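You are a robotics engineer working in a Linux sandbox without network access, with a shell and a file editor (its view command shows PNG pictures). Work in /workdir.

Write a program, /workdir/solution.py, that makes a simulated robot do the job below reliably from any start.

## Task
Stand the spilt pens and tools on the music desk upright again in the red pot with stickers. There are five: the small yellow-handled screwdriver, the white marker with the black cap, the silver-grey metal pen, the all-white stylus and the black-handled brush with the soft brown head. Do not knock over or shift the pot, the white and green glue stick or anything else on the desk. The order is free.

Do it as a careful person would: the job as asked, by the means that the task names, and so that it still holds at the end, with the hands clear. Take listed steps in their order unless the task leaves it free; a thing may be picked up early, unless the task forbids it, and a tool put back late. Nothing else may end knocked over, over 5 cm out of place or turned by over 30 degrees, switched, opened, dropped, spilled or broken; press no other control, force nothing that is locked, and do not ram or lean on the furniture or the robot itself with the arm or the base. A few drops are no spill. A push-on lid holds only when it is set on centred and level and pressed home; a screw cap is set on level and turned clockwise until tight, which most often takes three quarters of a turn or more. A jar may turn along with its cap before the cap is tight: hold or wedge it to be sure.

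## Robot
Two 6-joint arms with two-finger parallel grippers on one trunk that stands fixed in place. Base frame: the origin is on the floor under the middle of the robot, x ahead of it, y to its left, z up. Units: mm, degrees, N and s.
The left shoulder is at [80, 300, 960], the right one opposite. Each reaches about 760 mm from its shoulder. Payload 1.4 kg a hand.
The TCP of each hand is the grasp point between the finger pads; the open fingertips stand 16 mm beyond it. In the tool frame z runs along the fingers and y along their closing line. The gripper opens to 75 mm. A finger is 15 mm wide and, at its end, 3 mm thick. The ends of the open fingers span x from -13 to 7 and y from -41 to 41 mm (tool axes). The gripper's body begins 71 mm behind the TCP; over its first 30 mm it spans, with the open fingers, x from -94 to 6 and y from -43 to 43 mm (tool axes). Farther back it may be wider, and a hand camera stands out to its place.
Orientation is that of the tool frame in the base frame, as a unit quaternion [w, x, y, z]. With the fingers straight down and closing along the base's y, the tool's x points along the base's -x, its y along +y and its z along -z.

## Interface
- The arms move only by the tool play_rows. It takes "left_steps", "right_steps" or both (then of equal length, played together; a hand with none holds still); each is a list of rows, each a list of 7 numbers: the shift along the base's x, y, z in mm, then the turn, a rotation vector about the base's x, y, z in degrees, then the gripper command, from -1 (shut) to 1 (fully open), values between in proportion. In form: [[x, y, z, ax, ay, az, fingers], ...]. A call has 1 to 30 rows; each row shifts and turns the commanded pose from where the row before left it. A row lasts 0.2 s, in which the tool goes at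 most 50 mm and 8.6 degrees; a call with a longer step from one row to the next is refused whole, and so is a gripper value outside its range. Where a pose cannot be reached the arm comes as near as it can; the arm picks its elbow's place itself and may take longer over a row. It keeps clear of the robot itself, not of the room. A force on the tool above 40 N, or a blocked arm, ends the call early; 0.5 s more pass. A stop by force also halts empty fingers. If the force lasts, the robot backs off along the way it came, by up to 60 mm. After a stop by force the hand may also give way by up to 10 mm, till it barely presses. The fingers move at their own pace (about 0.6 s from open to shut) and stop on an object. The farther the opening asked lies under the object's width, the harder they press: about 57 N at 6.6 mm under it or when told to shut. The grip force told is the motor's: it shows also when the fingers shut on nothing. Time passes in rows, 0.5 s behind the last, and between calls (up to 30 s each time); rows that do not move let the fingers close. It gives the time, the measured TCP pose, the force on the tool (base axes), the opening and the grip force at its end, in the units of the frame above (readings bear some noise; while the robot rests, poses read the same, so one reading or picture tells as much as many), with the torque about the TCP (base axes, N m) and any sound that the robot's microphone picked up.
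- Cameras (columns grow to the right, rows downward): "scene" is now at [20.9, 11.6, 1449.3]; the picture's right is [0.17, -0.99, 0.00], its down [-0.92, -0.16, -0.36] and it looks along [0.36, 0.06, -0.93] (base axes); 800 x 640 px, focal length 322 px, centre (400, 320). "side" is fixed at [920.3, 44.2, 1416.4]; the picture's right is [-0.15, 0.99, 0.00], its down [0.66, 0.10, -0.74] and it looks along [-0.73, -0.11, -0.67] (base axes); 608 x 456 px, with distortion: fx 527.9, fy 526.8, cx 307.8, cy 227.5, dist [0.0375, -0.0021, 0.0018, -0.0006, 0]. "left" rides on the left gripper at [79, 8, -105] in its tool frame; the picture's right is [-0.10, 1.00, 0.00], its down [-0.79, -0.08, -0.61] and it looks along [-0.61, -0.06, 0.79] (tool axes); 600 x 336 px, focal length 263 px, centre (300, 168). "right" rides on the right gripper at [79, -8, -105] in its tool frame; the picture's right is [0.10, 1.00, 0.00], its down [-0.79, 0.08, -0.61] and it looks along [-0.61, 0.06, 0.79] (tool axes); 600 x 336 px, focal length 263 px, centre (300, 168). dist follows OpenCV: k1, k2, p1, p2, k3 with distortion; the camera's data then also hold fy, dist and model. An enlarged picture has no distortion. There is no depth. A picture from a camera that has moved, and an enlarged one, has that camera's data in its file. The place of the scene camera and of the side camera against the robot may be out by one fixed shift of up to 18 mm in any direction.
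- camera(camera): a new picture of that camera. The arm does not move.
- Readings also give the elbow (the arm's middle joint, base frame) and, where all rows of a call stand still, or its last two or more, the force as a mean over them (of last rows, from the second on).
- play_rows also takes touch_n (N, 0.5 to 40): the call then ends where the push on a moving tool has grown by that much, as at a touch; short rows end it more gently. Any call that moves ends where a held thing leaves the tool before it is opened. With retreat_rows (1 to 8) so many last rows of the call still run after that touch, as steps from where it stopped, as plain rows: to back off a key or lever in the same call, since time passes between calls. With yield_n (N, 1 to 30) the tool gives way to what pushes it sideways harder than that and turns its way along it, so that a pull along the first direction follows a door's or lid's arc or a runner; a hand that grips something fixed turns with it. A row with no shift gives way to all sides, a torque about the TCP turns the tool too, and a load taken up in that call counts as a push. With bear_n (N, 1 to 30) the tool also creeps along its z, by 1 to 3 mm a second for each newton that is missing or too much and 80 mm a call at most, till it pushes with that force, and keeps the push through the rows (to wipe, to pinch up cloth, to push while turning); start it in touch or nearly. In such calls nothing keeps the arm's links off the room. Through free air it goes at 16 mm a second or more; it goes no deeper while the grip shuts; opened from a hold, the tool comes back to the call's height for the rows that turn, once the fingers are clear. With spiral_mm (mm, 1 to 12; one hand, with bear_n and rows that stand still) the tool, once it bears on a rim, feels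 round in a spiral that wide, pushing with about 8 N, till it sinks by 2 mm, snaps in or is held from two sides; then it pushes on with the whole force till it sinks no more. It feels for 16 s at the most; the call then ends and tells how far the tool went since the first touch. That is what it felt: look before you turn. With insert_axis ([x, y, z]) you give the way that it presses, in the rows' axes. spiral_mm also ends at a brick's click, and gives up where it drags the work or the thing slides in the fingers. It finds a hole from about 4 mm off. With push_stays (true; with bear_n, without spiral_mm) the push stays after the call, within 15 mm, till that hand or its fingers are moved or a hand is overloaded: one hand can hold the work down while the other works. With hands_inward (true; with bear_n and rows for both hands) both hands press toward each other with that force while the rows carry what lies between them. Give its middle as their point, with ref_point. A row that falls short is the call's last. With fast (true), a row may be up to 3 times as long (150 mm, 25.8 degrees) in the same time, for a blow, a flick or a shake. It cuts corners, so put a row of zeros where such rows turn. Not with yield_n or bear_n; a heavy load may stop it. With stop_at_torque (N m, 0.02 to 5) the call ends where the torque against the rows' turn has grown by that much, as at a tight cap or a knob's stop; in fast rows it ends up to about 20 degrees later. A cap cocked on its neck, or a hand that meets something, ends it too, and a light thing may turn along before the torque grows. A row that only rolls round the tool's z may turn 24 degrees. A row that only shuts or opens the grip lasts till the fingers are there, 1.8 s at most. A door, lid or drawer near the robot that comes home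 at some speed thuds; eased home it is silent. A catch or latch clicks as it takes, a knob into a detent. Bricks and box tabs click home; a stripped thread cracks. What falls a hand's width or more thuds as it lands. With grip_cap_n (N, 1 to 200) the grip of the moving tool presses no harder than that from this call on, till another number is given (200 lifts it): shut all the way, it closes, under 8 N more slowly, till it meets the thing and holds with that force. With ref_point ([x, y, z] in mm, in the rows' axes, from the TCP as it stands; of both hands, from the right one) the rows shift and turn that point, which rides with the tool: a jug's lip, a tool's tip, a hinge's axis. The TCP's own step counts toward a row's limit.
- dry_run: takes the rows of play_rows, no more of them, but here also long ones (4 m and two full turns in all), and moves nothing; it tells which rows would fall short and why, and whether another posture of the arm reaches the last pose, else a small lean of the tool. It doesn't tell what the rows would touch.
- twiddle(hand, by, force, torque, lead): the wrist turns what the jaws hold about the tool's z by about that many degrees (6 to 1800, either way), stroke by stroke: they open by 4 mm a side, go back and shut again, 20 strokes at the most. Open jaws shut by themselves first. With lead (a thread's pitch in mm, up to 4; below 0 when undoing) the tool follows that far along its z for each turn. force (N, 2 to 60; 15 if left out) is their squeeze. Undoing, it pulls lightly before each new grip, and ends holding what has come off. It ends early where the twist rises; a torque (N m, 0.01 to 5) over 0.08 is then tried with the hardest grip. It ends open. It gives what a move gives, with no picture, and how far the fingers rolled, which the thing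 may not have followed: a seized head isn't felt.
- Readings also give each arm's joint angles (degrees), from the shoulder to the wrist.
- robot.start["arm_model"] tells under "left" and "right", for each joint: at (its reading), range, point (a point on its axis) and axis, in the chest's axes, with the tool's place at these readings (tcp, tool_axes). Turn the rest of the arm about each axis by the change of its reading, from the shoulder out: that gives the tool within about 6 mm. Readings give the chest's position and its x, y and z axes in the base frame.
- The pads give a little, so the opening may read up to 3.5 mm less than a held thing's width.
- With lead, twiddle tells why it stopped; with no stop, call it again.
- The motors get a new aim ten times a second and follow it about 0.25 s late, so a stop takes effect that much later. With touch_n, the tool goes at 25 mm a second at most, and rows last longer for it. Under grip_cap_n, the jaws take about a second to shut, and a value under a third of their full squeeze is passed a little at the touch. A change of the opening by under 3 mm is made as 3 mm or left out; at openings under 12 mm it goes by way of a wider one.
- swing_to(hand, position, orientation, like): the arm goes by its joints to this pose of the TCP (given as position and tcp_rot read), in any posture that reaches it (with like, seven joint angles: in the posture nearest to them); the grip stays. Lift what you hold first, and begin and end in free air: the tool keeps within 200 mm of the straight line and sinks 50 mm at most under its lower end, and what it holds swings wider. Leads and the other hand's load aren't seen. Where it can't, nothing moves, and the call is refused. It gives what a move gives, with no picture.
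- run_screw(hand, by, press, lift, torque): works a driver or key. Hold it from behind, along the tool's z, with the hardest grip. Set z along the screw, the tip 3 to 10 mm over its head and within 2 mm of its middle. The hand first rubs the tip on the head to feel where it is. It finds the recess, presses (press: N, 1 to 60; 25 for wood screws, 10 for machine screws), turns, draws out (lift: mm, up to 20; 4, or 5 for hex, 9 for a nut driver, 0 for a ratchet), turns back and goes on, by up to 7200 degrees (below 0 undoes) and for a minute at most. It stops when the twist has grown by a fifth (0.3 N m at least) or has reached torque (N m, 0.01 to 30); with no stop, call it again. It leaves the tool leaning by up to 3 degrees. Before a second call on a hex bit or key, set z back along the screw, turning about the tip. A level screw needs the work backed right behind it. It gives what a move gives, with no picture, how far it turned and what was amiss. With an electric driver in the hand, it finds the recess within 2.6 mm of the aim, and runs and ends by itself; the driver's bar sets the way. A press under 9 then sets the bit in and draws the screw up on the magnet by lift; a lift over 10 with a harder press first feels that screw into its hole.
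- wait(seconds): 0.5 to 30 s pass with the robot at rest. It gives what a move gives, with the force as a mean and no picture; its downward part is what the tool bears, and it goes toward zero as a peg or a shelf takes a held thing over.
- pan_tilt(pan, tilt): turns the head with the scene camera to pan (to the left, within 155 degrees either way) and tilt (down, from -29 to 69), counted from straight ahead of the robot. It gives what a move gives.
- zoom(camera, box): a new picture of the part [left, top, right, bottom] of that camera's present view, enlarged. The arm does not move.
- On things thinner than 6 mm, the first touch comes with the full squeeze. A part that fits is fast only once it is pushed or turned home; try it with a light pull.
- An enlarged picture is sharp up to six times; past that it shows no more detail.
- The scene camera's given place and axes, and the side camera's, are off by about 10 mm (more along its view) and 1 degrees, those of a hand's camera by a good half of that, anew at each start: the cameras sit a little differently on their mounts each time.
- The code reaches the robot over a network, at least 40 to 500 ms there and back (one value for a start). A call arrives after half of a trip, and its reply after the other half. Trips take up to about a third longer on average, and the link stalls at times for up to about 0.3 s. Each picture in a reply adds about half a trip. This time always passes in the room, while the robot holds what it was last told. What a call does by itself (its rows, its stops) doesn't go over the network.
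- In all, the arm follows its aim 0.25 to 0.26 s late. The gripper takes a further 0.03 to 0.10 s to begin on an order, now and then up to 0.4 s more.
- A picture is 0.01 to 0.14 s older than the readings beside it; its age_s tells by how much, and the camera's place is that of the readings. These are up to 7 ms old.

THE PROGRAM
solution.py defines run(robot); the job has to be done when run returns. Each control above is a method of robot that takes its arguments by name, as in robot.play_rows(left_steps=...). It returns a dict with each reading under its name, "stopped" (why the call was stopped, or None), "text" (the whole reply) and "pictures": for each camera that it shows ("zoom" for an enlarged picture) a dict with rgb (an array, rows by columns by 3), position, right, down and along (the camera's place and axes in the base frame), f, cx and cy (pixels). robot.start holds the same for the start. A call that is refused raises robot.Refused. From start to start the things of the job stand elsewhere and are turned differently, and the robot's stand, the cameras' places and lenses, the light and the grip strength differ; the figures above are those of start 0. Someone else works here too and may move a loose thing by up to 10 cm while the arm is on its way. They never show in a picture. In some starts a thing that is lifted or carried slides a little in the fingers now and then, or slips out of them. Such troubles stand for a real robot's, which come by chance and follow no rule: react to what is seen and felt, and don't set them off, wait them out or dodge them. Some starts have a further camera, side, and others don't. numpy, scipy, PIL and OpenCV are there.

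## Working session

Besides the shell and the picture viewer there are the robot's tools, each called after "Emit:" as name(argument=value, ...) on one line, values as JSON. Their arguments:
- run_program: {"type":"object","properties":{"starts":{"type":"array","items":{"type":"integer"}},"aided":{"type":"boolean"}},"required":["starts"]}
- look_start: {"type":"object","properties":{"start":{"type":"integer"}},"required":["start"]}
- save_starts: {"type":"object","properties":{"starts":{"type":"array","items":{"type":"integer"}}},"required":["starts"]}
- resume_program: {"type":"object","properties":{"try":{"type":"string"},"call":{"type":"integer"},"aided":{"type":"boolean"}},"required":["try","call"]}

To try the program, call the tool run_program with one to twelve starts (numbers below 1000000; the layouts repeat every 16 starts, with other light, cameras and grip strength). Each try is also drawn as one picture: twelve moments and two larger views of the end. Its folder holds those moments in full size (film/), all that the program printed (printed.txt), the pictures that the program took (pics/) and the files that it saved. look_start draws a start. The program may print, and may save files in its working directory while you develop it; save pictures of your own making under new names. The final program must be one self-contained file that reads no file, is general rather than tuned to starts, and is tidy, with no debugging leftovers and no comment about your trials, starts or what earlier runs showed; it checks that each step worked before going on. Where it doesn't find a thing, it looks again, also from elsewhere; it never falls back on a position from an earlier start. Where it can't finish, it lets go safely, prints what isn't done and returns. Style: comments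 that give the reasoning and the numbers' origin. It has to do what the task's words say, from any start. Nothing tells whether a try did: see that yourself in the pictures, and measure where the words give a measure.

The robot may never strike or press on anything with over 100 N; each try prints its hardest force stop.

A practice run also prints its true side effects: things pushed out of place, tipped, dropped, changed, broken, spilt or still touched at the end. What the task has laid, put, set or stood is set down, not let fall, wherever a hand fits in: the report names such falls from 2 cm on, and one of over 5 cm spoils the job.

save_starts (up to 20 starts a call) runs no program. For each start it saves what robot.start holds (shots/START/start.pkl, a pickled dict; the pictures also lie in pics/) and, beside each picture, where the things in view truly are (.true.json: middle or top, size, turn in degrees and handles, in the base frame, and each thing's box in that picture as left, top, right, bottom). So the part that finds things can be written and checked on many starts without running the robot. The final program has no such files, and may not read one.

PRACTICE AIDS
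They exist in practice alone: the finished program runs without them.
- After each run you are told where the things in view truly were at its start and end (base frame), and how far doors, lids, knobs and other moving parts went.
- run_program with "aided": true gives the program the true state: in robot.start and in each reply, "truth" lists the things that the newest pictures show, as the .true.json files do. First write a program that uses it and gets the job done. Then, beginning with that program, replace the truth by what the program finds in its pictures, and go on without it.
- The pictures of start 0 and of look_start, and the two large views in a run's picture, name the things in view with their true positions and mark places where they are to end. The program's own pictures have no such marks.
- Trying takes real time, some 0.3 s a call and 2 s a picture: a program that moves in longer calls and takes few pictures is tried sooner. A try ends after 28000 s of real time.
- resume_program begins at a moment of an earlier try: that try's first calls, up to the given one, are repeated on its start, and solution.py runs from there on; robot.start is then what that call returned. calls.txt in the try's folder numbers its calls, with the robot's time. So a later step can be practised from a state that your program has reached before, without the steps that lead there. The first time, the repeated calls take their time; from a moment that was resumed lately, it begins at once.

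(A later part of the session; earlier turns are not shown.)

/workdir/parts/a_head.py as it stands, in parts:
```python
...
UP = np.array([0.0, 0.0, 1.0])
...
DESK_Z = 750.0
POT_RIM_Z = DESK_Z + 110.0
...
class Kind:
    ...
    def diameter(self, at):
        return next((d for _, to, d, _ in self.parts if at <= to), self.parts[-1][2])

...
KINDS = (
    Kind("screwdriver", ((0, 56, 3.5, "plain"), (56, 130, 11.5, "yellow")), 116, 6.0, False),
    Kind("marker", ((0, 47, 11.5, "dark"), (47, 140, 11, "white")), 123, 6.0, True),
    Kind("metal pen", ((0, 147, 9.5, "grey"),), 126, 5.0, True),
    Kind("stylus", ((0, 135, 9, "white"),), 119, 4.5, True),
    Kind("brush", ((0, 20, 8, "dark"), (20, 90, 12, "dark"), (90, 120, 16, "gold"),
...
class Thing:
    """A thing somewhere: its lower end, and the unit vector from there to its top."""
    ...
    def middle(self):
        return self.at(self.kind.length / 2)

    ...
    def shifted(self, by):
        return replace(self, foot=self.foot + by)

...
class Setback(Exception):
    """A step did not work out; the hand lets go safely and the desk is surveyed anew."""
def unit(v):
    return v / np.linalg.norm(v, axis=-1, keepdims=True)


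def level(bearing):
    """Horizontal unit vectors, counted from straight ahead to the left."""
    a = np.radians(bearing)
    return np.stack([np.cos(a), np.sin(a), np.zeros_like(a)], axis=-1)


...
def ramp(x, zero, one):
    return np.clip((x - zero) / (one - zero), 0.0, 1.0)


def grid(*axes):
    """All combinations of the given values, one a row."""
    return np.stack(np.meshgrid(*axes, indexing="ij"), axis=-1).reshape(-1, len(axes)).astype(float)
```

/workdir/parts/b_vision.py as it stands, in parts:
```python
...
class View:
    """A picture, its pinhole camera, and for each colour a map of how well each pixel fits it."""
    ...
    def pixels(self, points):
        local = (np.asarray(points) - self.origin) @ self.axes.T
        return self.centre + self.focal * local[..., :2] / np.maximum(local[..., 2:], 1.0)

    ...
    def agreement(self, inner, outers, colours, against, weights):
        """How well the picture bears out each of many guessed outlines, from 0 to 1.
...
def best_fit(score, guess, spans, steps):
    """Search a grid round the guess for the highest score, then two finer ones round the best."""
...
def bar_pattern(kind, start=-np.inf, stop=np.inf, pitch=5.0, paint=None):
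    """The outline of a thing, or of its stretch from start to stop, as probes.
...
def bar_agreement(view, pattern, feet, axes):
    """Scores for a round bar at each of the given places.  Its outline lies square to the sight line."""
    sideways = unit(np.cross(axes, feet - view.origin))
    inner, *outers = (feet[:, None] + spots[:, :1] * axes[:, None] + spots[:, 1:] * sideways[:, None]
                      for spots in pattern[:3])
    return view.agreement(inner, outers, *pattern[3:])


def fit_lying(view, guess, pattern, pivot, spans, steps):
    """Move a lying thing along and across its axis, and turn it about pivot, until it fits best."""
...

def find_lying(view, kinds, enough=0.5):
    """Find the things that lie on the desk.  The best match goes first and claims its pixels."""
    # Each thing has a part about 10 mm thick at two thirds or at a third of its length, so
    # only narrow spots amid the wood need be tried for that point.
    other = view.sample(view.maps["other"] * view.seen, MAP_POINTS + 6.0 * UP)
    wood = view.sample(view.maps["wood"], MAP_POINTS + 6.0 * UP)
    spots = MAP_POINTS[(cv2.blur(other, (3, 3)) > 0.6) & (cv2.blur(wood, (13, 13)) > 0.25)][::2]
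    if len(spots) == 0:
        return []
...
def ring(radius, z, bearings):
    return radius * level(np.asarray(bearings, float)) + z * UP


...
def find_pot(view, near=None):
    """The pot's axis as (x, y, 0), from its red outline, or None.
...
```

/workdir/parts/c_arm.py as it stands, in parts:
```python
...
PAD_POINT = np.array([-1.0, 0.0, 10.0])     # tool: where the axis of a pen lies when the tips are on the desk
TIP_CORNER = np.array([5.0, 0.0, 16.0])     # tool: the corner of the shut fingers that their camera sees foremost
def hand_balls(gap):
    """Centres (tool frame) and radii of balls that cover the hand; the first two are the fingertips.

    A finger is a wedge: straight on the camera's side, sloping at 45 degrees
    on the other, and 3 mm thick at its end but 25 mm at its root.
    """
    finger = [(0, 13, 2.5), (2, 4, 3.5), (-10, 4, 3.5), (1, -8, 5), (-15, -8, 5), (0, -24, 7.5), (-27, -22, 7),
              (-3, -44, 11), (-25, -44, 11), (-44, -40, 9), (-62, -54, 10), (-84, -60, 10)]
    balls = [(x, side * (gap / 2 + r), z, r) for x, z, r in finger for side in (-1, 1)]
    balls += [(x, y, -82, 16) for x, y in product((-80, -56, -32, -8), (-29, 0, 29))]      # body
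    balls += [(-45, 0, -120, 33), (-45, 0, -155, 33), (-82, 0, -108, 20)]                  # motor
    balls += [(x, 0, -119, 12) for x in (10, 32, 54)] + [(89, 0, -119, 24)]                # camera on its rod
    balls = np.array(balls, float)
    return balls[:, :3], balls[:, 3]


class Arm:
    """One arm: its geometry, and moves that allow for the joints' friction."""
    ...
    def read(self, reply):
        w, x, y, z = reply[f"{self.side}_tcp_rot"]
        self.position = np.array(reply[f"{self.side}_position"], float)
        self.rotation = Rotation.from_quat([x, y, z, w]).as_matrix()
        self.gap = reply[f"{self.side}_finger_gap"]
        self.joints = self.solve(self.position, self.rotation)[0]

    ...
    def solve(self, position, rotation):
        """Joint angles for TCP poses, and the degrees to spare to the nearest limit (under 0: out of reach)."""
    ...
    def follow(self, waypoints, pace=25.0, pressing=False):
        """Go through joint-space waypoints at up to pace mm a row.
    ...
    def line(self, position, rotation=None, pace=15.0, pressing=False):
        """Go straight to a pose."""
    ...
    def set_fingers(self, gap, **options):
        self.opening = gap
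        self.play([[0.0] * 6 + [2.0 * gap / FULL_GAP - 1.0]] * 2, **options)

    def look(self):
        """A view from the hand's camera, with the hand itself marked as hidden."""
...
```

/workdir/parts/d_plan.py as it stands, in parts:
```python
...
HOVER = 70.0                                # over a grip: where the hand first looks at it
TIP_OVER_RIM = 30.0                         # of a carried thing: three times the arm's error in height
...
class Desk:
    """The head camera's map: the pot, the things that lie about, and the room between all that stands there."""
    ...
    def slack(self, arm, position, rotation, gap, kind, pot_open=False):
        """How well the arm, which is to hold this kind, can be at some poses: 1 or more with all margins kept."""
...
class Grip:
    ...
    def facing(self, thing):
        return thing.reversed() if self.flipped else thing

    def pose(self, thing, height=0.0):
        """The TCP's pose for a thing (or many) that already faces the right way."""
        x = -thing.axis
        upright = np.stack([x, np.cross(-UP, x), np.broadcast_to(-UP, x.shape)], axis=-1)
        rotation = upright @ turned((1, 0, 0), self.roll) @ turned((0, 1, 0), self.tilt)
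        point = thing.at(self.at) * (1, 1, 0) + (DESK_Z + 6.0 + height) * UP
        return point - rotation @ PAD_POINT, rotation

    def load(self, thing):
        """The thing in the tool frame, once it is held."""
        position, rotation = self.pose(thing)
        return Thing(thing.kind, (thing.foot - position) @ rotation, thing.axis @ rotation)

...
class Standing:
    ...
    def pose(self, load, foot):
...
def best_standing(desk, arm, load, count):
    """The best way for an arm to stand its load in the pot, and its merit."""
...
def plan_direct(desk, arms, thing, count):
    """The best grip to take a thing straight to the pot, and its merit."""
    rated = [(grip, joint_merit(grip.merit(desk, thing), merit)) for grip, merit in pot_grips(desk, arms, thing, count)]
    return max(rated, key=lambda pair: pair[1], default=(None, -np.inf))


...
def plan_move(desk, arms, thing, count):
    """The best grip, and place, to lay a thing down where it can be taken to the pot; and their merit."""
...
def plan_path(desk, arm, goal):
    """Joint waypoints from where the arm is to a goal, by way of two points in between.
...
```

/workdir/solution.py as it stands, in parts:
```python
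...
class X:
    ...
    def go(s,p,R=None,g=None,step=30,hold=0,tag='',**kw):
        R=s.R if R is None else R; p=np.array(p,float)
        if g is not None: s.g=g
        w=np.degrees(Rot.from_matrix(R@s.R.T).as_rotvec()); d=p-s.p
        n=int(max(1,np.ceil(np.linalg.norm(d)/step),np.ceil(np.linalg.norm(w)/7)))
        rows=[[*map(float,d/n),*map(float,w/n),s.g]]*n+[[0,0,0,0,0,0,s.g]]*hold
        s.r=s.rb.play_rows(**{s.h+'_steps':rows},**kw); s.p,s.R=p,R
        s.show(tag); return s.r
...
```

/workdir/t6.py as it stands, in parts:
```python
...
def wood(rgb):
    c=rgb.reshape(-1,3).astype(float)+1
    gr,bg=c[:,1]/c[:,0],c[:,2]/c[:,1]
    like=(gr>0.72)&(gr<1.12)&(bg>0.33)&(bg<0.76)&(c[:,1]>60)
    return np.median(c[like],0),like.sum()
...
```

```bash
cd /workdir; cat > parts/e_job.py <<'EOF'
# --------------------------------------------------------------------------
# The job
# --------------------------------------------------------------------------

HEAD_PAN, HEAD_TILT = 0.0, 58.0     # puts the work space in the middle of the head's picture
LOOK_Z = POT_RIM_Z + 50.0           # of the TCP for a first look: over all things, however the map errs
GOOD_ENOUGH = 0.55                  # a plan's merit: some 8 mm from what stands, 2 mm from what lies
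MAX_STEPS = 24


def note(*args, **kwargs):
    pass


class Job:
    def __init__(self, robot):
        self.robot = robot
        self.arms = [Arm(robot, "right"), Arm(robot, "left")]
        self.todo = list(KINDS)
        self.desk = None
        robot.pan_tilt(pan=HEAD_PAN, tilt=HEAD_TILT)
        wide = View(robot.camera(camera="scene")["pictures"]["scene"])
        corners = wide.pixels(grid((170.0, 760.0), (-230.0, 300.0), (DESK_Z,)))
        self.box = [int(v) for v in (*corners.min(axis=0), *corners.max(axis=0))]

    @property
    def count(self):
        return len(KINDS) - len(self.todo)

    def head_view(self):
        return View(self.robot.zoom(camera="scene", box=self.box)["pictures"]["zoom"])

    def survey(self):
        self.desk = Desk(self.head_view(), KINDS, self.count > 0)
        note("survey", desk=self.desk)

    def travel(self, arm, position, rotation):
        arm.follow(plan_path(self.desk, arm, arm.solve(position, rotation)[0]), pace=30.0)

    def go_home(self, arm):
        arm.follow(plan_path(self.desk, arm, arm.home), pace=40.0)

    def get_bearings(self, arm):
        """From well above the desk, learn how an arm's camera sits and how far the head's map is out for it."""
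        desk = self.desk
        options = grid(np.arange(300, 520, 20), np.arange(-140, 200, 20), np.arange(-60, 61, 20))
        positions = np.c_[options[:, :2], np.full(len(options), LOOK_Z)]
        ahead = level(options[:, 2])
        rotations = np.stack([-ahead, np.cross(UP, ahead), np.broadcast_to(-UP, ahead.shape)], axis=-1)
        # The camera sees the desk 90 mm past the fingertips, and should find bare wood there.
        behind = positions + 90.0 * ahead
        merits = np.minimum(desk.slack(arm, positions, rotations, 0.0, None) / 2, desk.at(desk.to_cover, behind) / 30)
        merits = np.minimum(merits, 1.0)
        for thing in desk.lying:
            off = np.linalg.norm((thing.middle - positions + 20.0 * ahead)[:, :2], axis=1)
            merits += 0.1 * ramp(off, 220.0, 60.0)
        arm.set_fingers(0.0)
        for _ in range(3):
            best = np.argmax(merits)
            merits[np.linalg.norm(behind - behind[best], axis=1) < 35.0] = -np.inf
            self.travel(arm, positions[best], rotations[best])
            view = arm.look()
            shift = find_camera_shift(view, arm.position, arm.rotation)
            note("bearings", arm=arm, view=view, shift=shift)
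            if shift is None:
                continue
            view.origin = view.origin + arm.rotation @ shift
            pairs = product(find_lying(view, [thing.kind for thing in desk.lying]), desk.lying)
            shifts = [seen.middle - mapped.middle for seen, mapped in pairs if seen.kind is mapped.kind]
            shifts = [s for s in shifts if np.linalg.norm(s) < 65.0]
            note("shifts", shifts=shifts)
            if shifts:
                arm.camera_shift, arm.map_shift = shift, np.median(shifts, axis=0)
                return
        raise Setback(f"the {arm.side} hand's camera does not bear out the map")

    def take(self, grip, mapped):
        """Steer the fingers onto a thing by the hand's camera, grip it and lift it."""
        arm = grip.arm
        thing = grip.facing(mapped).shifted(arm.map_shift)
        arm.set_fingers(grip.gap)
        self.travel(arm, *grip.pose(thing, HOVER))
        view = arm.look()
        seen, score = fit_lying(view, thing, bar_pattern(thing.kind, grip.at - 85.0), grip.at, (24, 22, 9), (4, 2, 3))
        note("hover", arm=arm, view=view, thing=seen, guess=thing, score=score)
        if score < 0.35:
            raise Setback(f"the {thing.kind.name} is not where it was")
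        arm.map_shift = arm.map_shift + seen.at(grip.at) - thing.at(grip.at)
        thing = seen
        arm.line(*grip.pose(thing, HOVER - 15.0))
        for height in (28.0, 14.0, 14.0, 14.0):
            arm.line(*grip.pose(thing, height))
            thing = self.sight(grip, thing)
            aside = (grip.pose(thing)[0] - arm.position) @ np.cross(UP, thing.axis)
            if height < 20.0 and abs(aside) < 3.0:
                break
        self.touch_down(arm, *grip.pose(thing))
        self.sight(grip, thing)
        arm.set_fingers(0.0)
        note("gripped", arm=arm)
        if not -4.0 < arm.gap - thing.kind.diameter(grip.at) < 3.0:
            raise Setback(f"the fingers missed the {thing.kind.name}")
        arm.load = grip.load(thing)
        arm.line(arm.position + HOVER * UP)
        note("lifted", arm=arm)

    def sight(self, grip, thing):
        """Look again, from close by, at the stretch of a thing that is to be gripped."""
        view = grip.arm.look()
        seen, score = fit_lying(view, thing, bar_pattern(thing.kind, grip.at - 55.0, pitch=3.0), grip.at,
                                (10, 7, 4), (2, 1, 2))
        note("sight", arm=grip.arm, view=view, thing=seen, guess=thing, score=score)
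        if score < 0.3:
            raise Setback(f"the {thing.kind.name} is not under the fingers")
        return seen

    @staticmethod
    def touch_down(arm, position, rotation):
        """Lower the hand until the desk stops it, which shows as its lagging behind, and then ease off."""
        arm.line(position + 4.0 * UP, rotation, pace=6.0, pressing=True)
        for depth in np.arange(0.0, 26.0, 4.0):
            arm.line(position - depth * UP, rotation, pace=6.0, pressing=True)
            note("down", arm=arm, goal=position - depth * UP)
            if arm.position[2] - (position[2] - depth) > 5.0:
                return
        raise Setback("the fingers do not meet the desk")

    def stand(self, arm):
        """Carry the load over the pot, steer its lower end by the head camera, lower it in and let go."""
        desk, kind = self.desk, arm.load.kind
        standing = best_standing(desk, arm, arm.load, self.count)[0]
        foot = standing.foot(desk.pot, self.count)
        over = foot + (POT_RIM_Z + TIP_OVER_RIM - foot[2]) * UP
        position, rotation = standing.pose(arm.load, over + arm.map_shift - 10.0 * level(standing.azimuth))
        self.travel(arm, position, rotation)
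        for _ in range(4):
            view = self.head_view()
            pot = find_pot(view, desk.pot)
            held, score = find_held(view, desk.view, arm)
            note("over", arm=arm, view=view, thing=held, score=score, pot=pot, standing=standing)
            if pot is None or score < 0.35:
                raise Setback(f"the {kind.name} is not seen over the pot")
            error = (standing.foot(pot, self.count) - held.foot) * (1, 1, 0)
            position = arm.position + error
            if np.linalg.norm(error) < 5.0:
                break
            arm.line(position, rotation, pace=10.0)
        position = position - (arm.position + arm.rotation @ arm.load.foot - foot)[2] * UP
        arm.line(position, rotation, pace=10.0, pressing=True)
        note("in", arm=arm, goal=position, view=self.head_view())
        arm.set_fingers(arm.gap + 12.0)
        arm.load = None
        self.todo = [other for other in self.todo if other.name != kind.name]
        desk.filled = True
        arm.line(arm.position - 45.0 * level(standing.azimuth) + 20.0 * UP, pace=10.0)

    def lay(self, grip, place):
        """Lay the load down on the desk."""
        arm = grip.arm
        place = grip.facing(place).shifted(arm.map_shift)
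        self.travel(arm, *grip.pose(place, HOVER / 2))
        self.touch_down(arm, *grip.pose(place))
        arm.set_fingers(grip.gap)
        arm.load = None
        arm.line(arm.position + HOVER * UP)

    def choose(self):
        """The next thing, the grip for it, and where to lay it first (None: it goes straight to the pot)."""
        # The short screwdriver is best put in first and the brush, whose head is in the way, last.
        favour = {"screwdriver": 0.4, "brush": -0.4}
        plans = [(thing, *plan_direct(self.desk, self.arms, thing, self.count)) for thing in self.desk.lying]
        note("plans", plans=plans)
        plans = [(thing, grip, None, merit) for thing, grip, merit in plans]
        if max(plan[3] for plan in plans) < GOOD_ENOUGH:
            moves = [(thing, *plan_move(self.desk, self.arms, thing, self.count)) for thing in self.desk.lying]
            plans += [(thing, grip, place, merit - 0.15) for thing, grip, place, merit in moves]
        good = [plan for plan in plans if plan[3] >= GOOD_ENOUGH]
        thing, grip, place, merit = (max(good, key=lambda plan: plan[3] + favour.get(plan[0].kind.name, 0.0)) if good
                                     else max(plans, key=lambda plan: plan[3]))
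        note("choice", thing=thing, grip=grip, place=place, merit=merit)
        if merit < 0.0:
            raise Setback("no hand has room to take any of the things")
        return thing, grip, place

    def step(self):
        thing, grip, place = self.choose()
        arm = grip.arm
        if arm.camera_shift is None:
            self.get_bearings(arm)
        self.take(grip, thing)
        if place is None:
            self.stand(arm)
        else:
            self.lay(grip, place)
        self.go_home(arm)


def run(robot):
    job = Job(robot)
    for _ in range(MAX_STEPS):
        job.survey()
        if not job.desk.lying:
            break
        job.step()


EOF
cat >> parts/b_vision.py <<'EOF'
def find_camera_shift(view, position, rotation):
    """Where a hand's camera truly sits, less its given place (tool frame), from the shut fingers' point; or None."""
    sight = unit(TIP_CORNER - (view.origin - position) @ rotation)
    sideways = np.array([0.0, 1.0, 0.0])
    upward = unit(np.cross(sideways, sight))
    # Seen from the camera the two fingers make one wedge, which widens by 0.3 mm a side for each mm back.
    back = np.tile([2.0, 4.0, 7.0, 10.0, 14.0, 18.0], 2)[:, None]
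    sides = np.repeat([-1.0, 1.0], 6)[:, None] * sideways
    edges = TIP_CORNER - back * (0, 0, 1) + sides * (2.6 + 0.3 * back)
    inner, outer = (np.concatenate([edges + way * sides, [TIP_CORNER + way * upward]]) for way in (-1.2, 1.2))
    dark, weights = np.array(["dark"] * len(inner)), np.append(np.ones(len(edges)), 6.0)
    seen, view.seen = view.seen, np.ones_like(view.seen)

    def score(trials):
        moves = (trials @ [sideways, upward])[:, None]
        return view.agreement(position + (inner + moves) @ rotation.T, [position + (outer + moves) @ rotation.T],
                              dark, dark, weights)

    best, fit = best_fit(score, (0, 0), (12, 12), (0.75, 0.75))
    view.seen = seen
    note("camera", best=best, fit=fit)
    return -best @ [sideways, upward] if fit > 0.6 else None


def find_held(view, before, arm):
    """An arm's load in the head's view, and the match's score.

    It is what has changed since the view before and is neither wood nor pot.
    Its height is taken from the arm.  It may have turned in the fingers.
    """
    change = abs(np.log((view.rgb + 12.0) / (before.rgb + 12.0) * ((before.wood + 12.0) / (view.wood + 12.0))))
    view.maps["new"] = (ramp(change.max(axis=-1), 0.12, 0.28) * view.maps["other"]
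                        * (1.0 - view.maps["red"])).astype(np.float32)
    at = float((PAD_POINT - arm.load.foot) @ arm.load.axis)
    pivot = arm.position + arm.rotation @ arm.load.at(at) - arm.map_shift
    axis = arm.rotation @ arm.load.axis
    swing = np.cross(arm.rotation[:, 1], axis)
    pattern = bar_pattern(arm.load.kind, stop=at - 15.0, paint="new")

    def placed(trials):
        angles = np.radians(trials[:, 2:])
        axes = np.cos(angles) * axis + np.sin(angles) * swing
        return pivot + np.pad(trials[:, :2], ((0, 0), (0, 1))) - at * axes, axes

    best, score = best_fit(lambda t: bar_agreement(view, pattern, *placed(t)), (0, 0, 0), (45, 45, 24), (3, 3, 3))
    feet, axes = placed(best[None])
    return Thing(arm.load.kind, feet[0], axes[0]), score


EOF
cat > parts/z_dev.py <<'EOF'
# ---- development logging (not part of the final program) ----
import pickle as _pk, time as _tm, traceback as _tb
np.set_printoptions(precision=1, suppress=True, linewidth=200)
_LOG = open("dev.txt", "w"); _N = [0]; _PICS = []; _LAST = {}
def _f(v):
    if isinstance(v, Arm): return f"{v.side[0]} p{v.position} gap{v.gap:.1f} ms{v.map_shift[:2]} q{v.joints.round()}"
    if isinstance(v, Thing): return f"<{v.kind.name[:5]} foot{v.foot} b{v.bearing:.1f} z{v.axis[2]:.2f}>"
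    if isinstance(v, Grip): return f"<{v.arm.side[0]} f{int(v.flipped)} at{v.at:.0f} a{v.tilt:.0f} r{v.roll:.0f} g{v.gap:.0f}>"
    if isinstance(v, Desk): return f"pot{v.pot[:2]} glue{v.glue} " + " ".join(f"{t.kind.name[:5]}{t.middle[:2].round()}b{t.bearing:.0f}({bar_agreement(v.view, bar_pattern(t.kind), t.foot[None], t.axis[None])[0]:.2f})" for t in v.lying)
    if isinstance(v, (list, tuple)): return "[" + ", ".join(_f(x) for x in v) + "]"
    if isinstance(v, (float, np.floating)): return f"{v:.2f}"
    return str(v)
def _draw(view, things, pot=None):
    im = np.ascontiguousarray(np.clip(view.rgb, 0, 255).astype(np.uint8)[..., ::-1])
    im[view.seen < 0.5] //= 2
    for t, col in things:
        sw = unit(np.cross(t.axis, t.foot - view.origin))
        for a, b, d, _ in t.kind.parts:
            p = view.pixels([t.at(a) - sw * d / 2, t.at(a) + sw * d / 2, t.at(b) + sw * d / 2, t.at(b) - sw * d / 2])
            cv2.polylines(im, [(p * 8).round().astype(np.int32)], True, col, 1, cv2.LINE_AA, 3)
        cv2.circle(im, tuple(view.pixels(t.foot).round().astype(int).tolist()), 2, (0, 0, 255), -1)
    if pot is not None:
        cv2.polylines(im, [(view.pixels(pot + ring(44, 860, np.arange(0, 360, 10))) * 8).round().astype(np.int32)], True, (255, 255, 0), 1, cv2.LINE_AA, 3)
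    return im
def note(tag, **kw):
    view = kw.pop("view", None); name = ""
    if "desk" in kw: view = kw["desk"].view
    if view is not None:
        _N[0] += 1; name = f"d{_N[0]:03d}_{tag}.jpg"
        things = [(t, (255, 0, 255)) for t in (kw["desk"].lying if "desk" in kw else [kw["thing"]] if kw.get("thing") else [])]
        cv2.imwrite(name, _draw(view, things, kw["desk"].pot if "desk" in kw else kw.get("pot")))
    print(f"#{_LAST.get('n',0)} t{_LAST.get('t',0):.0f}", tag, name[:4], " ".join(f"{k}={_f(v)}" for k, v in kw.items()), file=_LOG, flush=True)
class _Spy:
    def __init__(s, r): s.r = r; s.start = r.start; s.Refused = r.Refused; _LAST["n"] = 0
    def __getattr__(s, name):
        def call(**kw):
            rep = getattr(s.r, name)(**kw); _LAST["n"] += 1; _LAST["t"] = rep.get("time_s", _LAST.get("t", 0)) or 0
            if "right_position" in rep: _LAST["read"] = {k: v for k, v in rep.items() if k not in ("pictures", "text", "truth")}
            for cam, p in (rep.get("pictures") or {}).items():
                q = dict(p); q["rgb"] = cv2.imencode(".png", p["rgb"])[1]
                _PICS.append(dict(n=_LAST["n"], cam=kw.get("camera"), pic=q, read=_LAST.get("read"), truth=rep.get("truth")))
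            if rep.get("stopped") or "sound" in str(rep.get("text", "")).lower(): print("  !!", name, rep.get("stopped"), [l for l in str(rep.get("text")).splitlines() if "sound" in l.lower()], file=_LOG, flush=True)
            return rep
        return call
_run = run
def run(robot):
    try: _run(_Spy(robot))
    except Exception:
        _tb.print_exc(file=_LOG); print(_tb.format_exc()[-400:])
    finally:
        _LOG.flush(); _pk.dump(_PICS, open("pics.pkl", "wb"))
EOF
cat > mk.sh <<'EOF'
#!/bin/bash
cd /workdir; cat parts/a_head.py parts/b_vision.py parts/c_arm.py parts/d_plan.py parts/e_job.py parts/z_dev.py > solution.py; python3 -m py_compile solution.py
EOF
chmod +x mk.sh; sed -i 's/def find_lying(view, kinds, enough=0.5)/def find_lying(view, kinds, enough=0.38)/' parts/b_vision.py; ./mk.sh
```

```text
(no output)
```

Emit:
run_program(starts=[0], aided=true)

```text
start 0: the program ran to its end; ended at 50 s after 24 calls; force stops 0; side effects: small screwdriver is still touched; picture: runs/007_start0/film.png
truly, at the start (base frame, mm): make-up brush middle [492.0, 58.0, 766.0], turned 150.0 degrees; pen pot middle [535.0, -97.0, 805.0], turned -162.0 degrees; small screwdriver middle [295.0, -90.0, 756.0], turned -90.0 degrees; fine marker middle [320.0, 110.0, 756.0], turned -90.0 degrees; steel pen middle [297.0, 85.0, 755.0], turned -90.0 degrees; stylus middle [293.0, 33.0, 754.0], turned -90.0 degrees; mouse main button middle [394.0, 285.0, 776.0], slid to -0.0 (shut 0.0, open 1.0); keypad minus key middle [402.0, 324.0, 777.0], slid to -0.0 (shut 0.0, open 4.0); keypad plus key middle [373.0, 324.0, 777.0], slid to -0.0 (shut 0.0, open 4.0); mouse wheel middle [398.0, 269.0, 776.0], turned to -0.0 degrees (shut 0.0, open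 360.0); keypad star key middle [402.0, 343.0, 777.0], slid to -0.0 (shut 0.0, open 4.0); keypad nine key middle [383.0, 343.0, 777.0], slid to -0.0 (shut 0.0, open 4.0); mouse menu button middle [402.0, 253.0, 776.0], slid to -0.0 (shut 0.0, open 1.0); keypad six key middle [364.0, 343.0, 777.0], slid to -0.0 (shut 0.0, open 4.0); keypad slash key middle [402.0, 361.0, 777.0], slid to -0.0 (shut 0.0, open 4.0); keypad eight key middle [383.0, 362.0, 777.0], slid to -0.0 (shut 0.0, open 4.0)
truly, at the end (base frame, mm): make-up brush middle [492.0, 58.0, 766.0], turned 150.0 degrees; pen pot middle [535.0, -97.0, 805.0], turned -162.0 degrees; small screwdriver middle [534.0, -90.0, 967.0], turned -61.0 degrees; fine marker middle [320.0, 110.0, 756.0], turned -90.0 degrees; steel pen middle [297.0, 85.0, 755.0], turned -90.0 degrees; stylus middle [293.0, 33.0, 754.0], turned -90.0 degrees; mouse main button middle [394.0, 285.0, 776.0], slid to -0.0 (shut 0.0, open 1.0); keypad minus key middle [402.0, 324.0, 777.0], slid to -0.0 (shut 0.0, open 4.0); keypad plus key middle [373.0, 324.0, 777.0], slid to -0.0 (shut 0.0, open 4.0); mouse wheel middle [398.0, 269.0, 776.0], turned to -0.0 degrees (shut 0.0, open 360.0); keypad star key middle [402.0, 343.0, 777.0], slid to -0.0 (shut 0.0, open 4.0); keypad nine key middle [383.0, 343.0, 777.0], slid to -0.0 (shut 0.0, open 4.0); mouse menu button middle [402.0, 253.0, 776.0], slid to -0.0 (shut 0.0, open 1.0); keypad six key middle [364.0, 343.0, 777.0], slid to -0.0 (shut 0.0, open 4.0); keypad slash key middle [402.0, 361.0, 777.0], slid to -0.0 (shut 0.0, open 4.0); keypad eight key middle [383.0, 362.0, 777.0], slid to -0.0 (shut 0.0, open 4.0)
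truly, parts that move: mouse main button slides from 0 (shut) to 1 (open) mm: -0 at the start, -0 to -0 on the way, -0 at the end; keypad minus key slides from 0 (shut) to 4 (open) mm: -0 at the start, -0 to -0 on the way, -0 at the end; keypad plus key slides from 0 (shut) to 4 (open) mm: -0 at the start, -0 to -0 on the way, -0 at the end; mouse wheel turns from 0 (shut) to 360 (open) degrees: -0 at the start, -0 to -0 on the way, -0 at the end; keypad star key slides from 0 (shut) to 4 (open) mm: -0 at the start, -0 to -0 on the way, -0 at the end; keypad nine key slides from 0 (shut) to 4 (open) mm: -0 at the start, -0 to -0 on the way, -0 at the end; mouse menu button slides from 0 (shut) to 1 (open) mm: -0 at the start, -0 to -0 on the way, -0 at the end; keypad six key slides from 0 (shut) to 4 (open) mm: -0 at the start, -0 to -0 on the way, -0 at the end
ution.py", line 1184, in run
    try: _run(_Spy(robot))
         ~~~~^^^^^^^^^^^^^
  File "solution.py", line 1135, in run
    job.step()
    ~~~~~~~~^^
  File "solution.py", line 1123, in step
    self.stand(arm)
    ~~~~~~~~~~^^^^^
  File "solution.py", line 1073, in stand
    raise Setback(f"the {kind.name} is not seen over the pot")
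<run_path>.Setback: the screwdriver is not seen over the pot
```

```bash
cd /workdir; wc -l parts/*.py; cat runs/007_start0/dev.txt | cut -c1-330 | head -30; cat > mont.py <<'EOF'
import sys,glob,cv2,numpy as np
# usage: mont.py rundir n1 n2 ... [-w width] [-c x0,y0,x1,y1 (crop for head views)]
a=sys.argv[1:]; W=600; crop=None; cols=2
if '-w' in a: i=a.index('-w'); W=int(a[i+1]); del a[i:i+2]
if '-n' in a: i=a.index('-n'); cols=int(a[i+1]); del a[i:i+2]
if '-c' in a: i=a.index('-c'); crop=[int(v) for v in a[i+1].split(',')]; del a[i:i+2]
ims=[]; d=None
for x in a:
    if '_' in x: d=glob.glob('runs/'+x+'*')[0] if not glob.glob('runs/'+x) else 'runs/'+x; continue
    for f in sorted(glob.glob(f'{d}/d{int(x):03d}_*.jpg') if x.isdigit() else glob.glob(f'{d}/d*_{x}.jpg')):
        im=cv2.imread(f)
        if crop and im.shape[0]>400: im=im[crop[1]:crop[3],crop[0]:crop[2]]
        im=cv2.resize(im,(W,round(im.shape[0]*W/im.shape[1])),interpolation=cv2.INTER_AREA if W<im.shape[1] else cv2.INTER_CUBIC)
        cv2.putText(im,d.split('start')[-1]+' '+f.split('/')[-1][1:-4],(3,14),0,0.45,(0,255,0),1); ims.append(im)
rows=[]
for i in range(0,len(ims),cols):
    r=ims[i:i+cols]; h=max(m.shape[0] for m in r)
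    r=[np.pad(m,((0,h-m.shape[0]),(0,0),(0,0))) for m in r]+[np.zeros((h,W,3),np.uint8)]*(cols-len(r))
    rows.append(np.hstack(r))
cv2.imwrite('v.png',np.vstack(rows))
EOF
python3 mont.py 007_start0 1 7 2 3 5 6
```

```text
  129 parts/a_head.py
  321 parts/b_vision.py
  183 parts/c_arm.py
  298 parts/d_plan.py
  206 parts/e_job.py
   34 parts/xbase.py
   51 parts/z_dev.py
 1222 total
#3 t1 survey d001 desk=pot[ 504.8 -101. ] glue[572.9  12.9   0. ] marke[302. 110.]b-2(1.00) brush[464.  54.]b147(0.93) stylu[273.  34.]b179(0.91) screw[271. -87.]b-2(0.87) metal[277.  87.]b-1(0.75)
#3 t1 plans  plans=[[<marke foot[231.7 112.9 756. ] b-2.0 z0.00>, <r f1 at123 a0 r0 g23>, 0.65], [<brush foot[534.9   7.6 762. ] b146.7 z0.00>, <r f0 at106 a20 r0 g32>, 0.54], [<stylu foot[340.3  32.1 754.5] b178.7 z0.00>, <r f1 at119 a10 r0 g32>, 1.04], [<screw foot[206.1 -84.4 756. ] b-2.2 z0.00>, <r f0 at116 a10 r0 g32>, 0.92
#3 t1 choice  thing=<screw foot[206.1 -84.4 756. ] b-2.2 z0.00> grip=<r f0 at116 a10 r0 g32> place=None merit=0.92
#6 t16 camera  best=[-1.5 -6.7] fit=0.65
#6 t16 bearings d002 arm=r p[340.1  40.4 909.7] gap0.0 ms[0. 0.] q[45. 40. 66. 74. -0. 85.] shift=[5.7 1.5 3.5]
#6 t16 shifts  shifts=[[10.6 -9.3  0. ], [ 5.  -9.1  0. ], [  9. -10.   0.], [ 19.4 -11.4   0. ], [8.5 3.9 0. ]]
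#9 t26 hover d003 arm=r p[ 331.2 -100.   834.3] gap32.1 ms[ 9.  -9.3] q[30. 38. 91. 60.  5. 32.] thing=<screw foot[222.5 -98.8 756. ] b2.8 z0.00> guess=<screw foot[215.1 -93.7 756. ] b-2.2 z0.00> score=1.00
#12 t30 sight d004 arm=r p[336.8 -93.9 793.5] gap32.1 ms[16.3 -4.3] q[31. 44. 91. 54.  5. 28.] thing=<screw foot[224.5 -98.7 756. ] b2.8 z0.00> guess=<screw foot[222.5 -98.8 756. ] b2.8 z0.00> score=1.00
#14 t32 sight d005 arm=r p[344.3 -90.4 781.2] gap32.1 ms[16.3 -4.3] q[31. 46. 89. 53.  5. 28.] thing=<screw foot[224.5 -98.7 756. ] b2.8 z0.00> guess=<screw foot[224.5 -98.7 756. ] b2.8 z0.00> score=1.00
#16 t36 down  arm=r p[340.  -93.2 769.7] gap32.1 ms[16.3 -4.3] q[31. 48. 90. 52.  5. 28.] goal=[341.1 -93.  766. ]
#17 t37 down  arm=r p[339.8 -93.  769.4] gap31.9 ms[16.3 -4.3] q[31. 48. 90. 52.  5. 28.] goal=[341.1 -93.  762. ]
#18 t37 sight d006 arm=r p[339.8 -93.  769.4] gap31.9 ms[16.3 -4.3] q[31. 48. 90. 52.  5. 28.] thing=<screw foot[226.5 -98.6 756. ] b2.8 z0.00> guess=<screw foot[224.5 -98.7 756. ] b2.8 z0.00> score=1.00
#19 t40 gripped  arm=r p[340.2 -92.7 769.3] gap10.6 ms[16.3 -4.3] q[31. 47. 90. 51.  5. 27.]
#20 t42 lifted  arm=r p[339.6 -93.5 838.3] gap10.6 ms[16.3 -4.3] q[31. 40. 86. 63.  5. 27.]
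#22 t46 over d007 arm=r p[ 520.1 -105.6 1003.6] gap10.6 ms[16.3 -4.3] q[ 20.   8. 119. -17.  10.  -3.] thing=<screw foot[ 490.  -111.1  885.9] b28.2 z0.99> score=0.48 pot=[ 504.8 -100.7    0. ] standing=Standing(azimuth=30, lean=8.0, drop=8.0)
#24 t49 over d008 arm=r p[ 539.1  -92.9 1002.4] gap10.6 ms[16.3 -4.3] q[ 21.  12. 114. -19.   9.  -3.] thing=<screw foot[486.3 -94.5 885.4] b29.4 z0.99> score=0.32 pot=[ 504.9 -101.     0. ] standing=Standing(azimuth=30, lean=8.0, drop=8.0)
Traceback (most recent call last):
  File "solution.py", line 1184, in run
    try: _run(_Spy(robot))
         ~~~~^^^^^^^^^^^^^
  File "solution.py", line 1135, in run
    job.step()
    ~~~~~~~~^^
  File "solution.py", line 1123, in step
    self.stand(arm)
    ~~~~~~~~~~^^^^^
  File "solution.py", line 1073, in stand
    raise Setback(f"the {kind.name} is not seen over the pot")
<run_path>.Setback: the screwdriver is not seen over the pot
```

View /workdir/v.png

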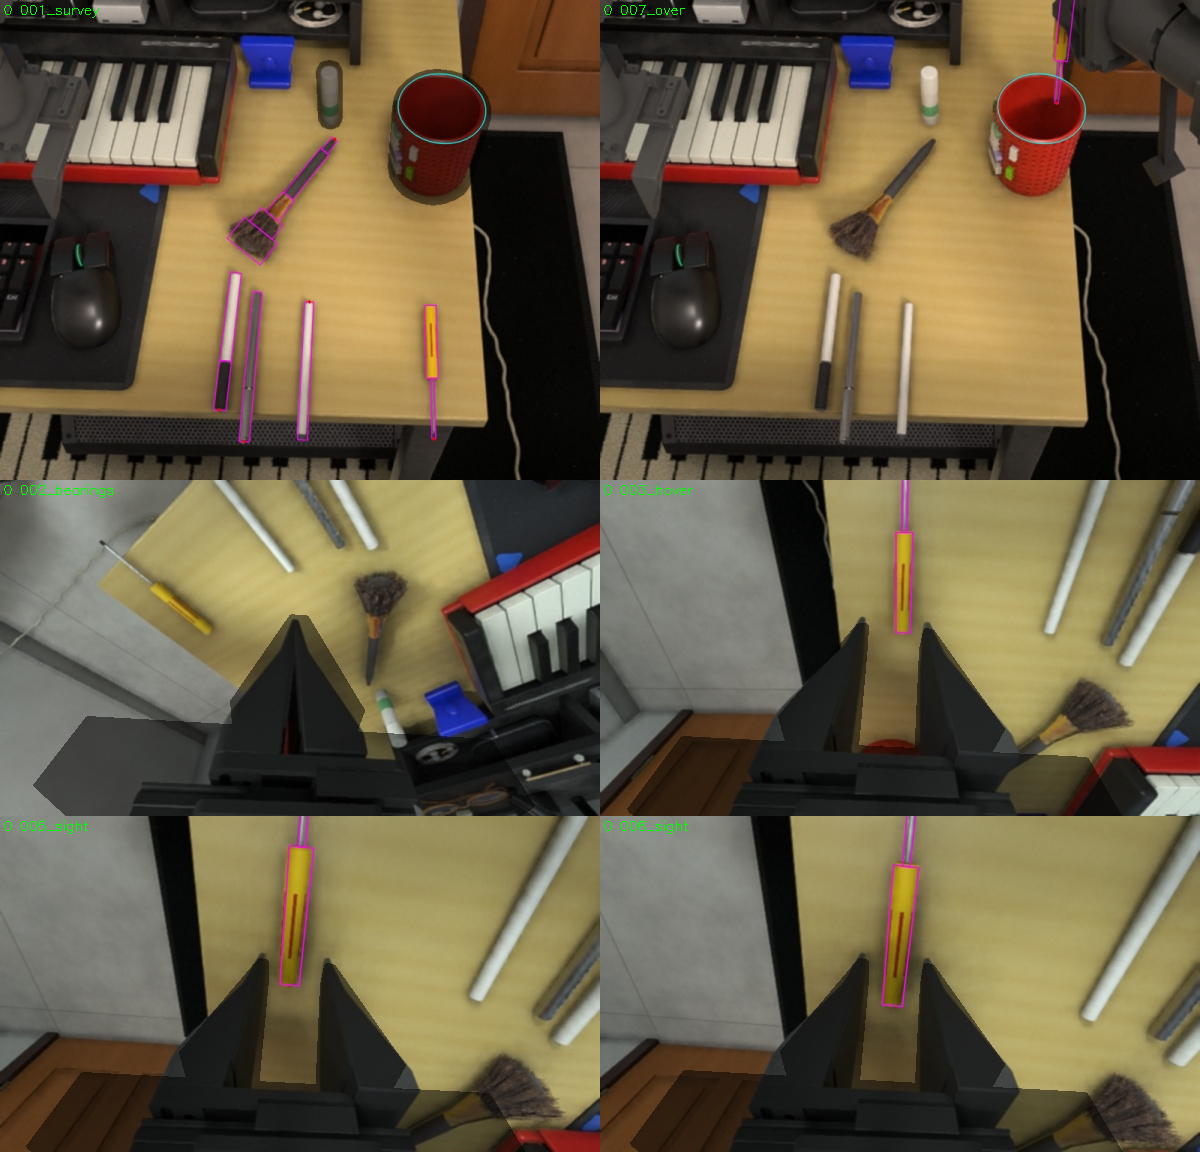

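```bash
cd /workdir; cat > lib.py <<'EOF'
import pickle,json,glob,time,sys,os
exec(''.join(open(f'/workdir/parts/{p}.py').read() for p in ('a_head','b_vision','c_arm','d_plan','e_job')))
np.set_printoptions(precision=1,suppress=True,linewidth=170)
def note(*a,**k): pass
def pics(run):
    d=glob.glob('/workdir/runs/'+run+'*')[0] if not os.path.exists('/workdir/runs/'+run) else '/workdir/runs/'+run
    P=pickle.load(open(d+'/pics.pkl','rb'))
    for p in P: p['pic']['rgb']=cv2.imdecode(p['pic']['rgb'],1)
    return P
class RB: pass
def arm_of(p,side,start=0):
    rb=RB(); rb.start=pickle.load(open(f'/workdir/shots/{start}/start.pkl','rb')); a=Arm(rb,side); a.read(p['read']); return a
EOF
python3 - <<'EOF'
exec(open('/workdir/lib.py').read())
P=pics('007'); print([(p['n'],p['cam']) for p in P])
p=P[2]; a=arm_of(p,'right'); v=View(p['pic'])
im=cv2.resize(p['pic']['rgb'][120:220,245:345,::-1],None,fx=6,fy=6,interpolation=cv2.INTER_CUBIC)
dk=cv2.resize((v.maps['dark'][120:220,245:345]*255).astype(np.uint8),None,fx=6,fy=6,interpolation=cv2.INTER_NEAREST)
cv2.imwrite('v.png',np.hstack([im,np.dstack([dk]*3)]))
print(v.pixels(a.position+a.rotation@TIP_CORNER),v.wood, p['pic']['rgb'][150:190:8,288])
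# outline in plane x=6 of the tool
g=v.rgb[...,1]/v.wood[1]
o=(v.origin-a.position)@a.rotation
for row in range(136,200,4):
    cols=np.where(g[row,255:335]<0.55)[0]+255
    if len(cols):
        pts=[]
        for c in (cols[0]-.5,cols[-1]+.5):
            r=v.ray((c,row))@a.rotation; pts.append(o+r*(6-o[0])/r[0])
        print(row,cols[0],cols[-1],pts[0],pts[1])
EOF
```

```text
[(2, 'scene'), (3, 'scene'), (6, 'right'), (9, 'right'), (12, 'right'), (14, 'right'), (18, 'right'), (22, 'scene'), (24, 'scene')]
[298.1 139.2] [151.1 137.5  84.7] [[88 84 61]
 [52 55 51]
 [53 55 52]
 [50 53 51]
 [51 54 52]]
140 293 296 [ 6.  -3.1 13.1] [ 6.  -0.9 13.4]
144 291 298 [ 6. -4.  9.] [6.  0.1 9.6]
148 290 299 [ 6.  -4.4  5.2] [6.  0.6 6. ]
152 288 301 [ 6.  -5.3  1.5] [6.  1.6 2.5]
156 287 302 [ 6.  -5.7 -1.9] [ 6.   2.1 -0.9]
160 285 303 [ 6.  -6.5 -5.3] [ 6.   2.5 -4.1]
164 284 305 [ 6.  -6.8 -8.5] [ 6.   3.4 -7.2]
168 282 306 [  6.   -7.6 -11.6] [  6.    3.8 -10.2]
172 279 308 [  6.   -8.8 -14.7] [  6.    4.7 -13.1]
176 276 310 [  6.   -9.9 -17.6] [  6.    5.5 -15.8]
180 273 313 [  6.  -11.  -20.4] [  6.    6.7 -18.4]
184 269 316 [  6.  -12.4 -23.1] [  6.    7.9 -20.9]
188 266 319 [  6.  -13.4 -25.7] [  6.    9.  -23.3]
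192 263 322 [  6.  -14.4 -28.2] [  6.   10.1 -25.7]
196 260 324 [  6.  -15.3 -30.6] [  6.   10.8 -28. ]
```

View /workdir/v.png

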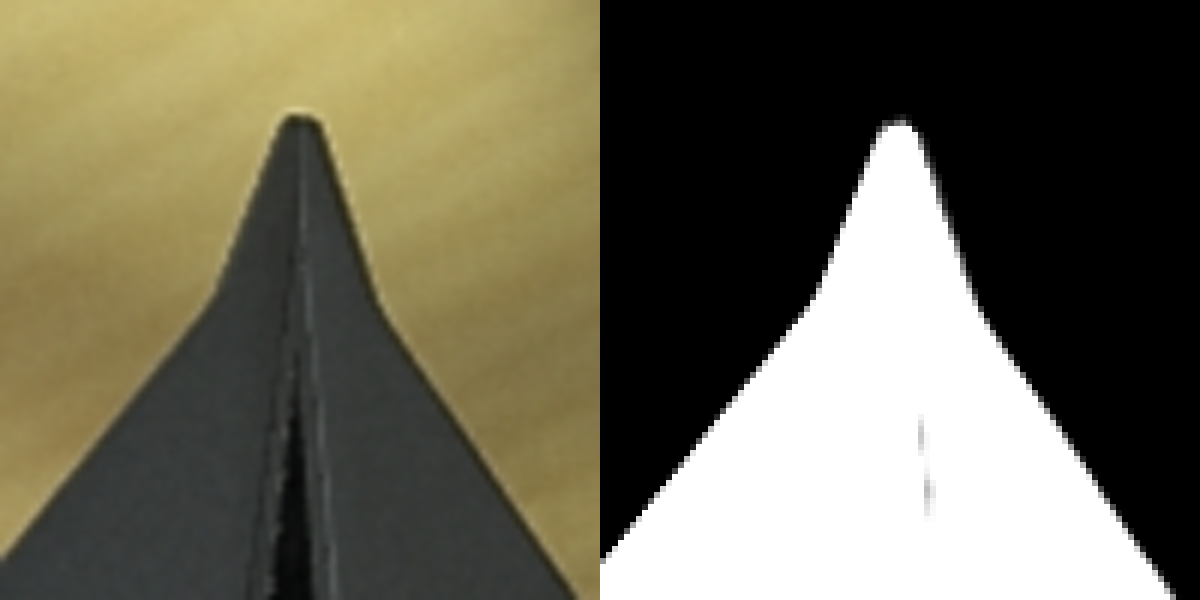

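```bash
cd /workdir; cat > ed.py <<'EOF'
def sub(part, old, new, count=1):
    p=f'/workdir/parts/{part}.py'; s=open(p).read()
    assert s.count(old)>=1, ('missing', part, old[:60])
    assert count==0 or s.count(old)==count, ('ambiguous', part, old[:60], s.count(old))
    open(p,'w').write(s.replace(old,new))
def between(part, start, stop, new):
    """replace from the line starting with `start` up to (not including) `stop`"""
    p=f'/workdir/parts/{part}.py'; s=open(p).read()
    assert s.count(start)==1, ('start', start, s.count(start))
    i=s.index(start); j=len(s) if stop is None else s.index(stop,i+len(start))
    open(p,'w').write(s[:i]+new+s[j:])
EOF
python3 - <<'EOF'
from ed import *
sub('b_vision','which widens by 0.3 mm a side','which widens by 0.165 mm a side')
sub('b_vision','np.tile([2.0, 4.0, 7.0, 10.0, 14.0, 18.0], 2)','np.tile([3.0, 6.0, 10.0, 14.0, 18.0, 22.0], 2)')
sub('b_vision','(2.6 + 0.3 * back)','(1.3 + 0.165 * back)')
sub('b_vision','for way in (-1.2, 1.2))','for way in (-0.7, 0.7))')
sub('c_arm','''    finger = [(0, 13, 2.5), (2, 4, 3.5), (-10, 4, 3.5), (1, -8, 5), (-15, -8, 5), (0, -24, 7.5), (-27, -22, 7),
              (-3, -44, 11), (-25, -44, 11), (-44, -40, 9), (-62, -54, 10), (-84, -60, 10)]''',
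'''    finger = [(3, 14, 1.5), (-5, 14, 1.5), (4, 4, 2), (-12, 4, 2), (3, -8, 3), (-18, -8, 3), (0, -24, 7), (-27, -22, 7),
              (-3, -44, 11), (-25, -44, 11), (-44, -40, 9), (-62, -54, 10), (-84, -60, 10)]''')
sub('c_arm','''the hand; the first two are the fingertips.''','''the hand.''')
between('e_job','        wide = View(','    @property','''        self.wide = View(robot.camera(camera="scene")["pictures"]["scene"])

''')
between('e_job','    def head_view(self):','    def travel','''    def head_view(self, corners):
        """An enlarged view from the head that takes in the given points."""
        pixels = self.wide.pixels(corners)
        box = [int(v) for v in (*pixels.min(axis=0), *pixels.max(axis=0))]
        return self.robot.zoom(camera="scene", box=box)["pictures"]["zoom"]

    def pot_view(self, pot):
        """The pot, and the room over it up to the top of a thing that is held there."""
        corners = pot + np.concatenate([ring(90.0, POT_RIM_Z - 60.0, np.arange(0, 360, 90)),
                                        ring(70.0, POT_RIM_Z + 150.0, np.arange(0, 360, 90)),
                                        ring(60.0, DESK_Z, [180.0])])
        return View(self.head_view(corners), self.desk.view.wood)

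    def survey(self):
        view = View(self.head_view(grid((170.0, 760.0), (-230.0, 300.0), (DESK_Z,))))
        self.desk = Desk(view, KINDS, self.count > 0)
        note("survey", desk=self.desk)

''')
sub('e_job','''        standing = best_standing(desk, arm, arm.load, self.count)[0]
''','''        before = self.pot_view(desk.pot)
        standing = best_standing(desk, arm, arm.load, self.count)[0]
''')
sub('e_job','            view = self.head_view()\n','            view = self.pot_view(desk.pot)\n')
sub('e_job','find_held(view, desk.view, arm)','find_held(view, before, arm)')
sub('e_job','view=self.head_view())','view=self.pot_view(desk.pot))')
EOF
./mk.sh
```

```text
(no output)
```

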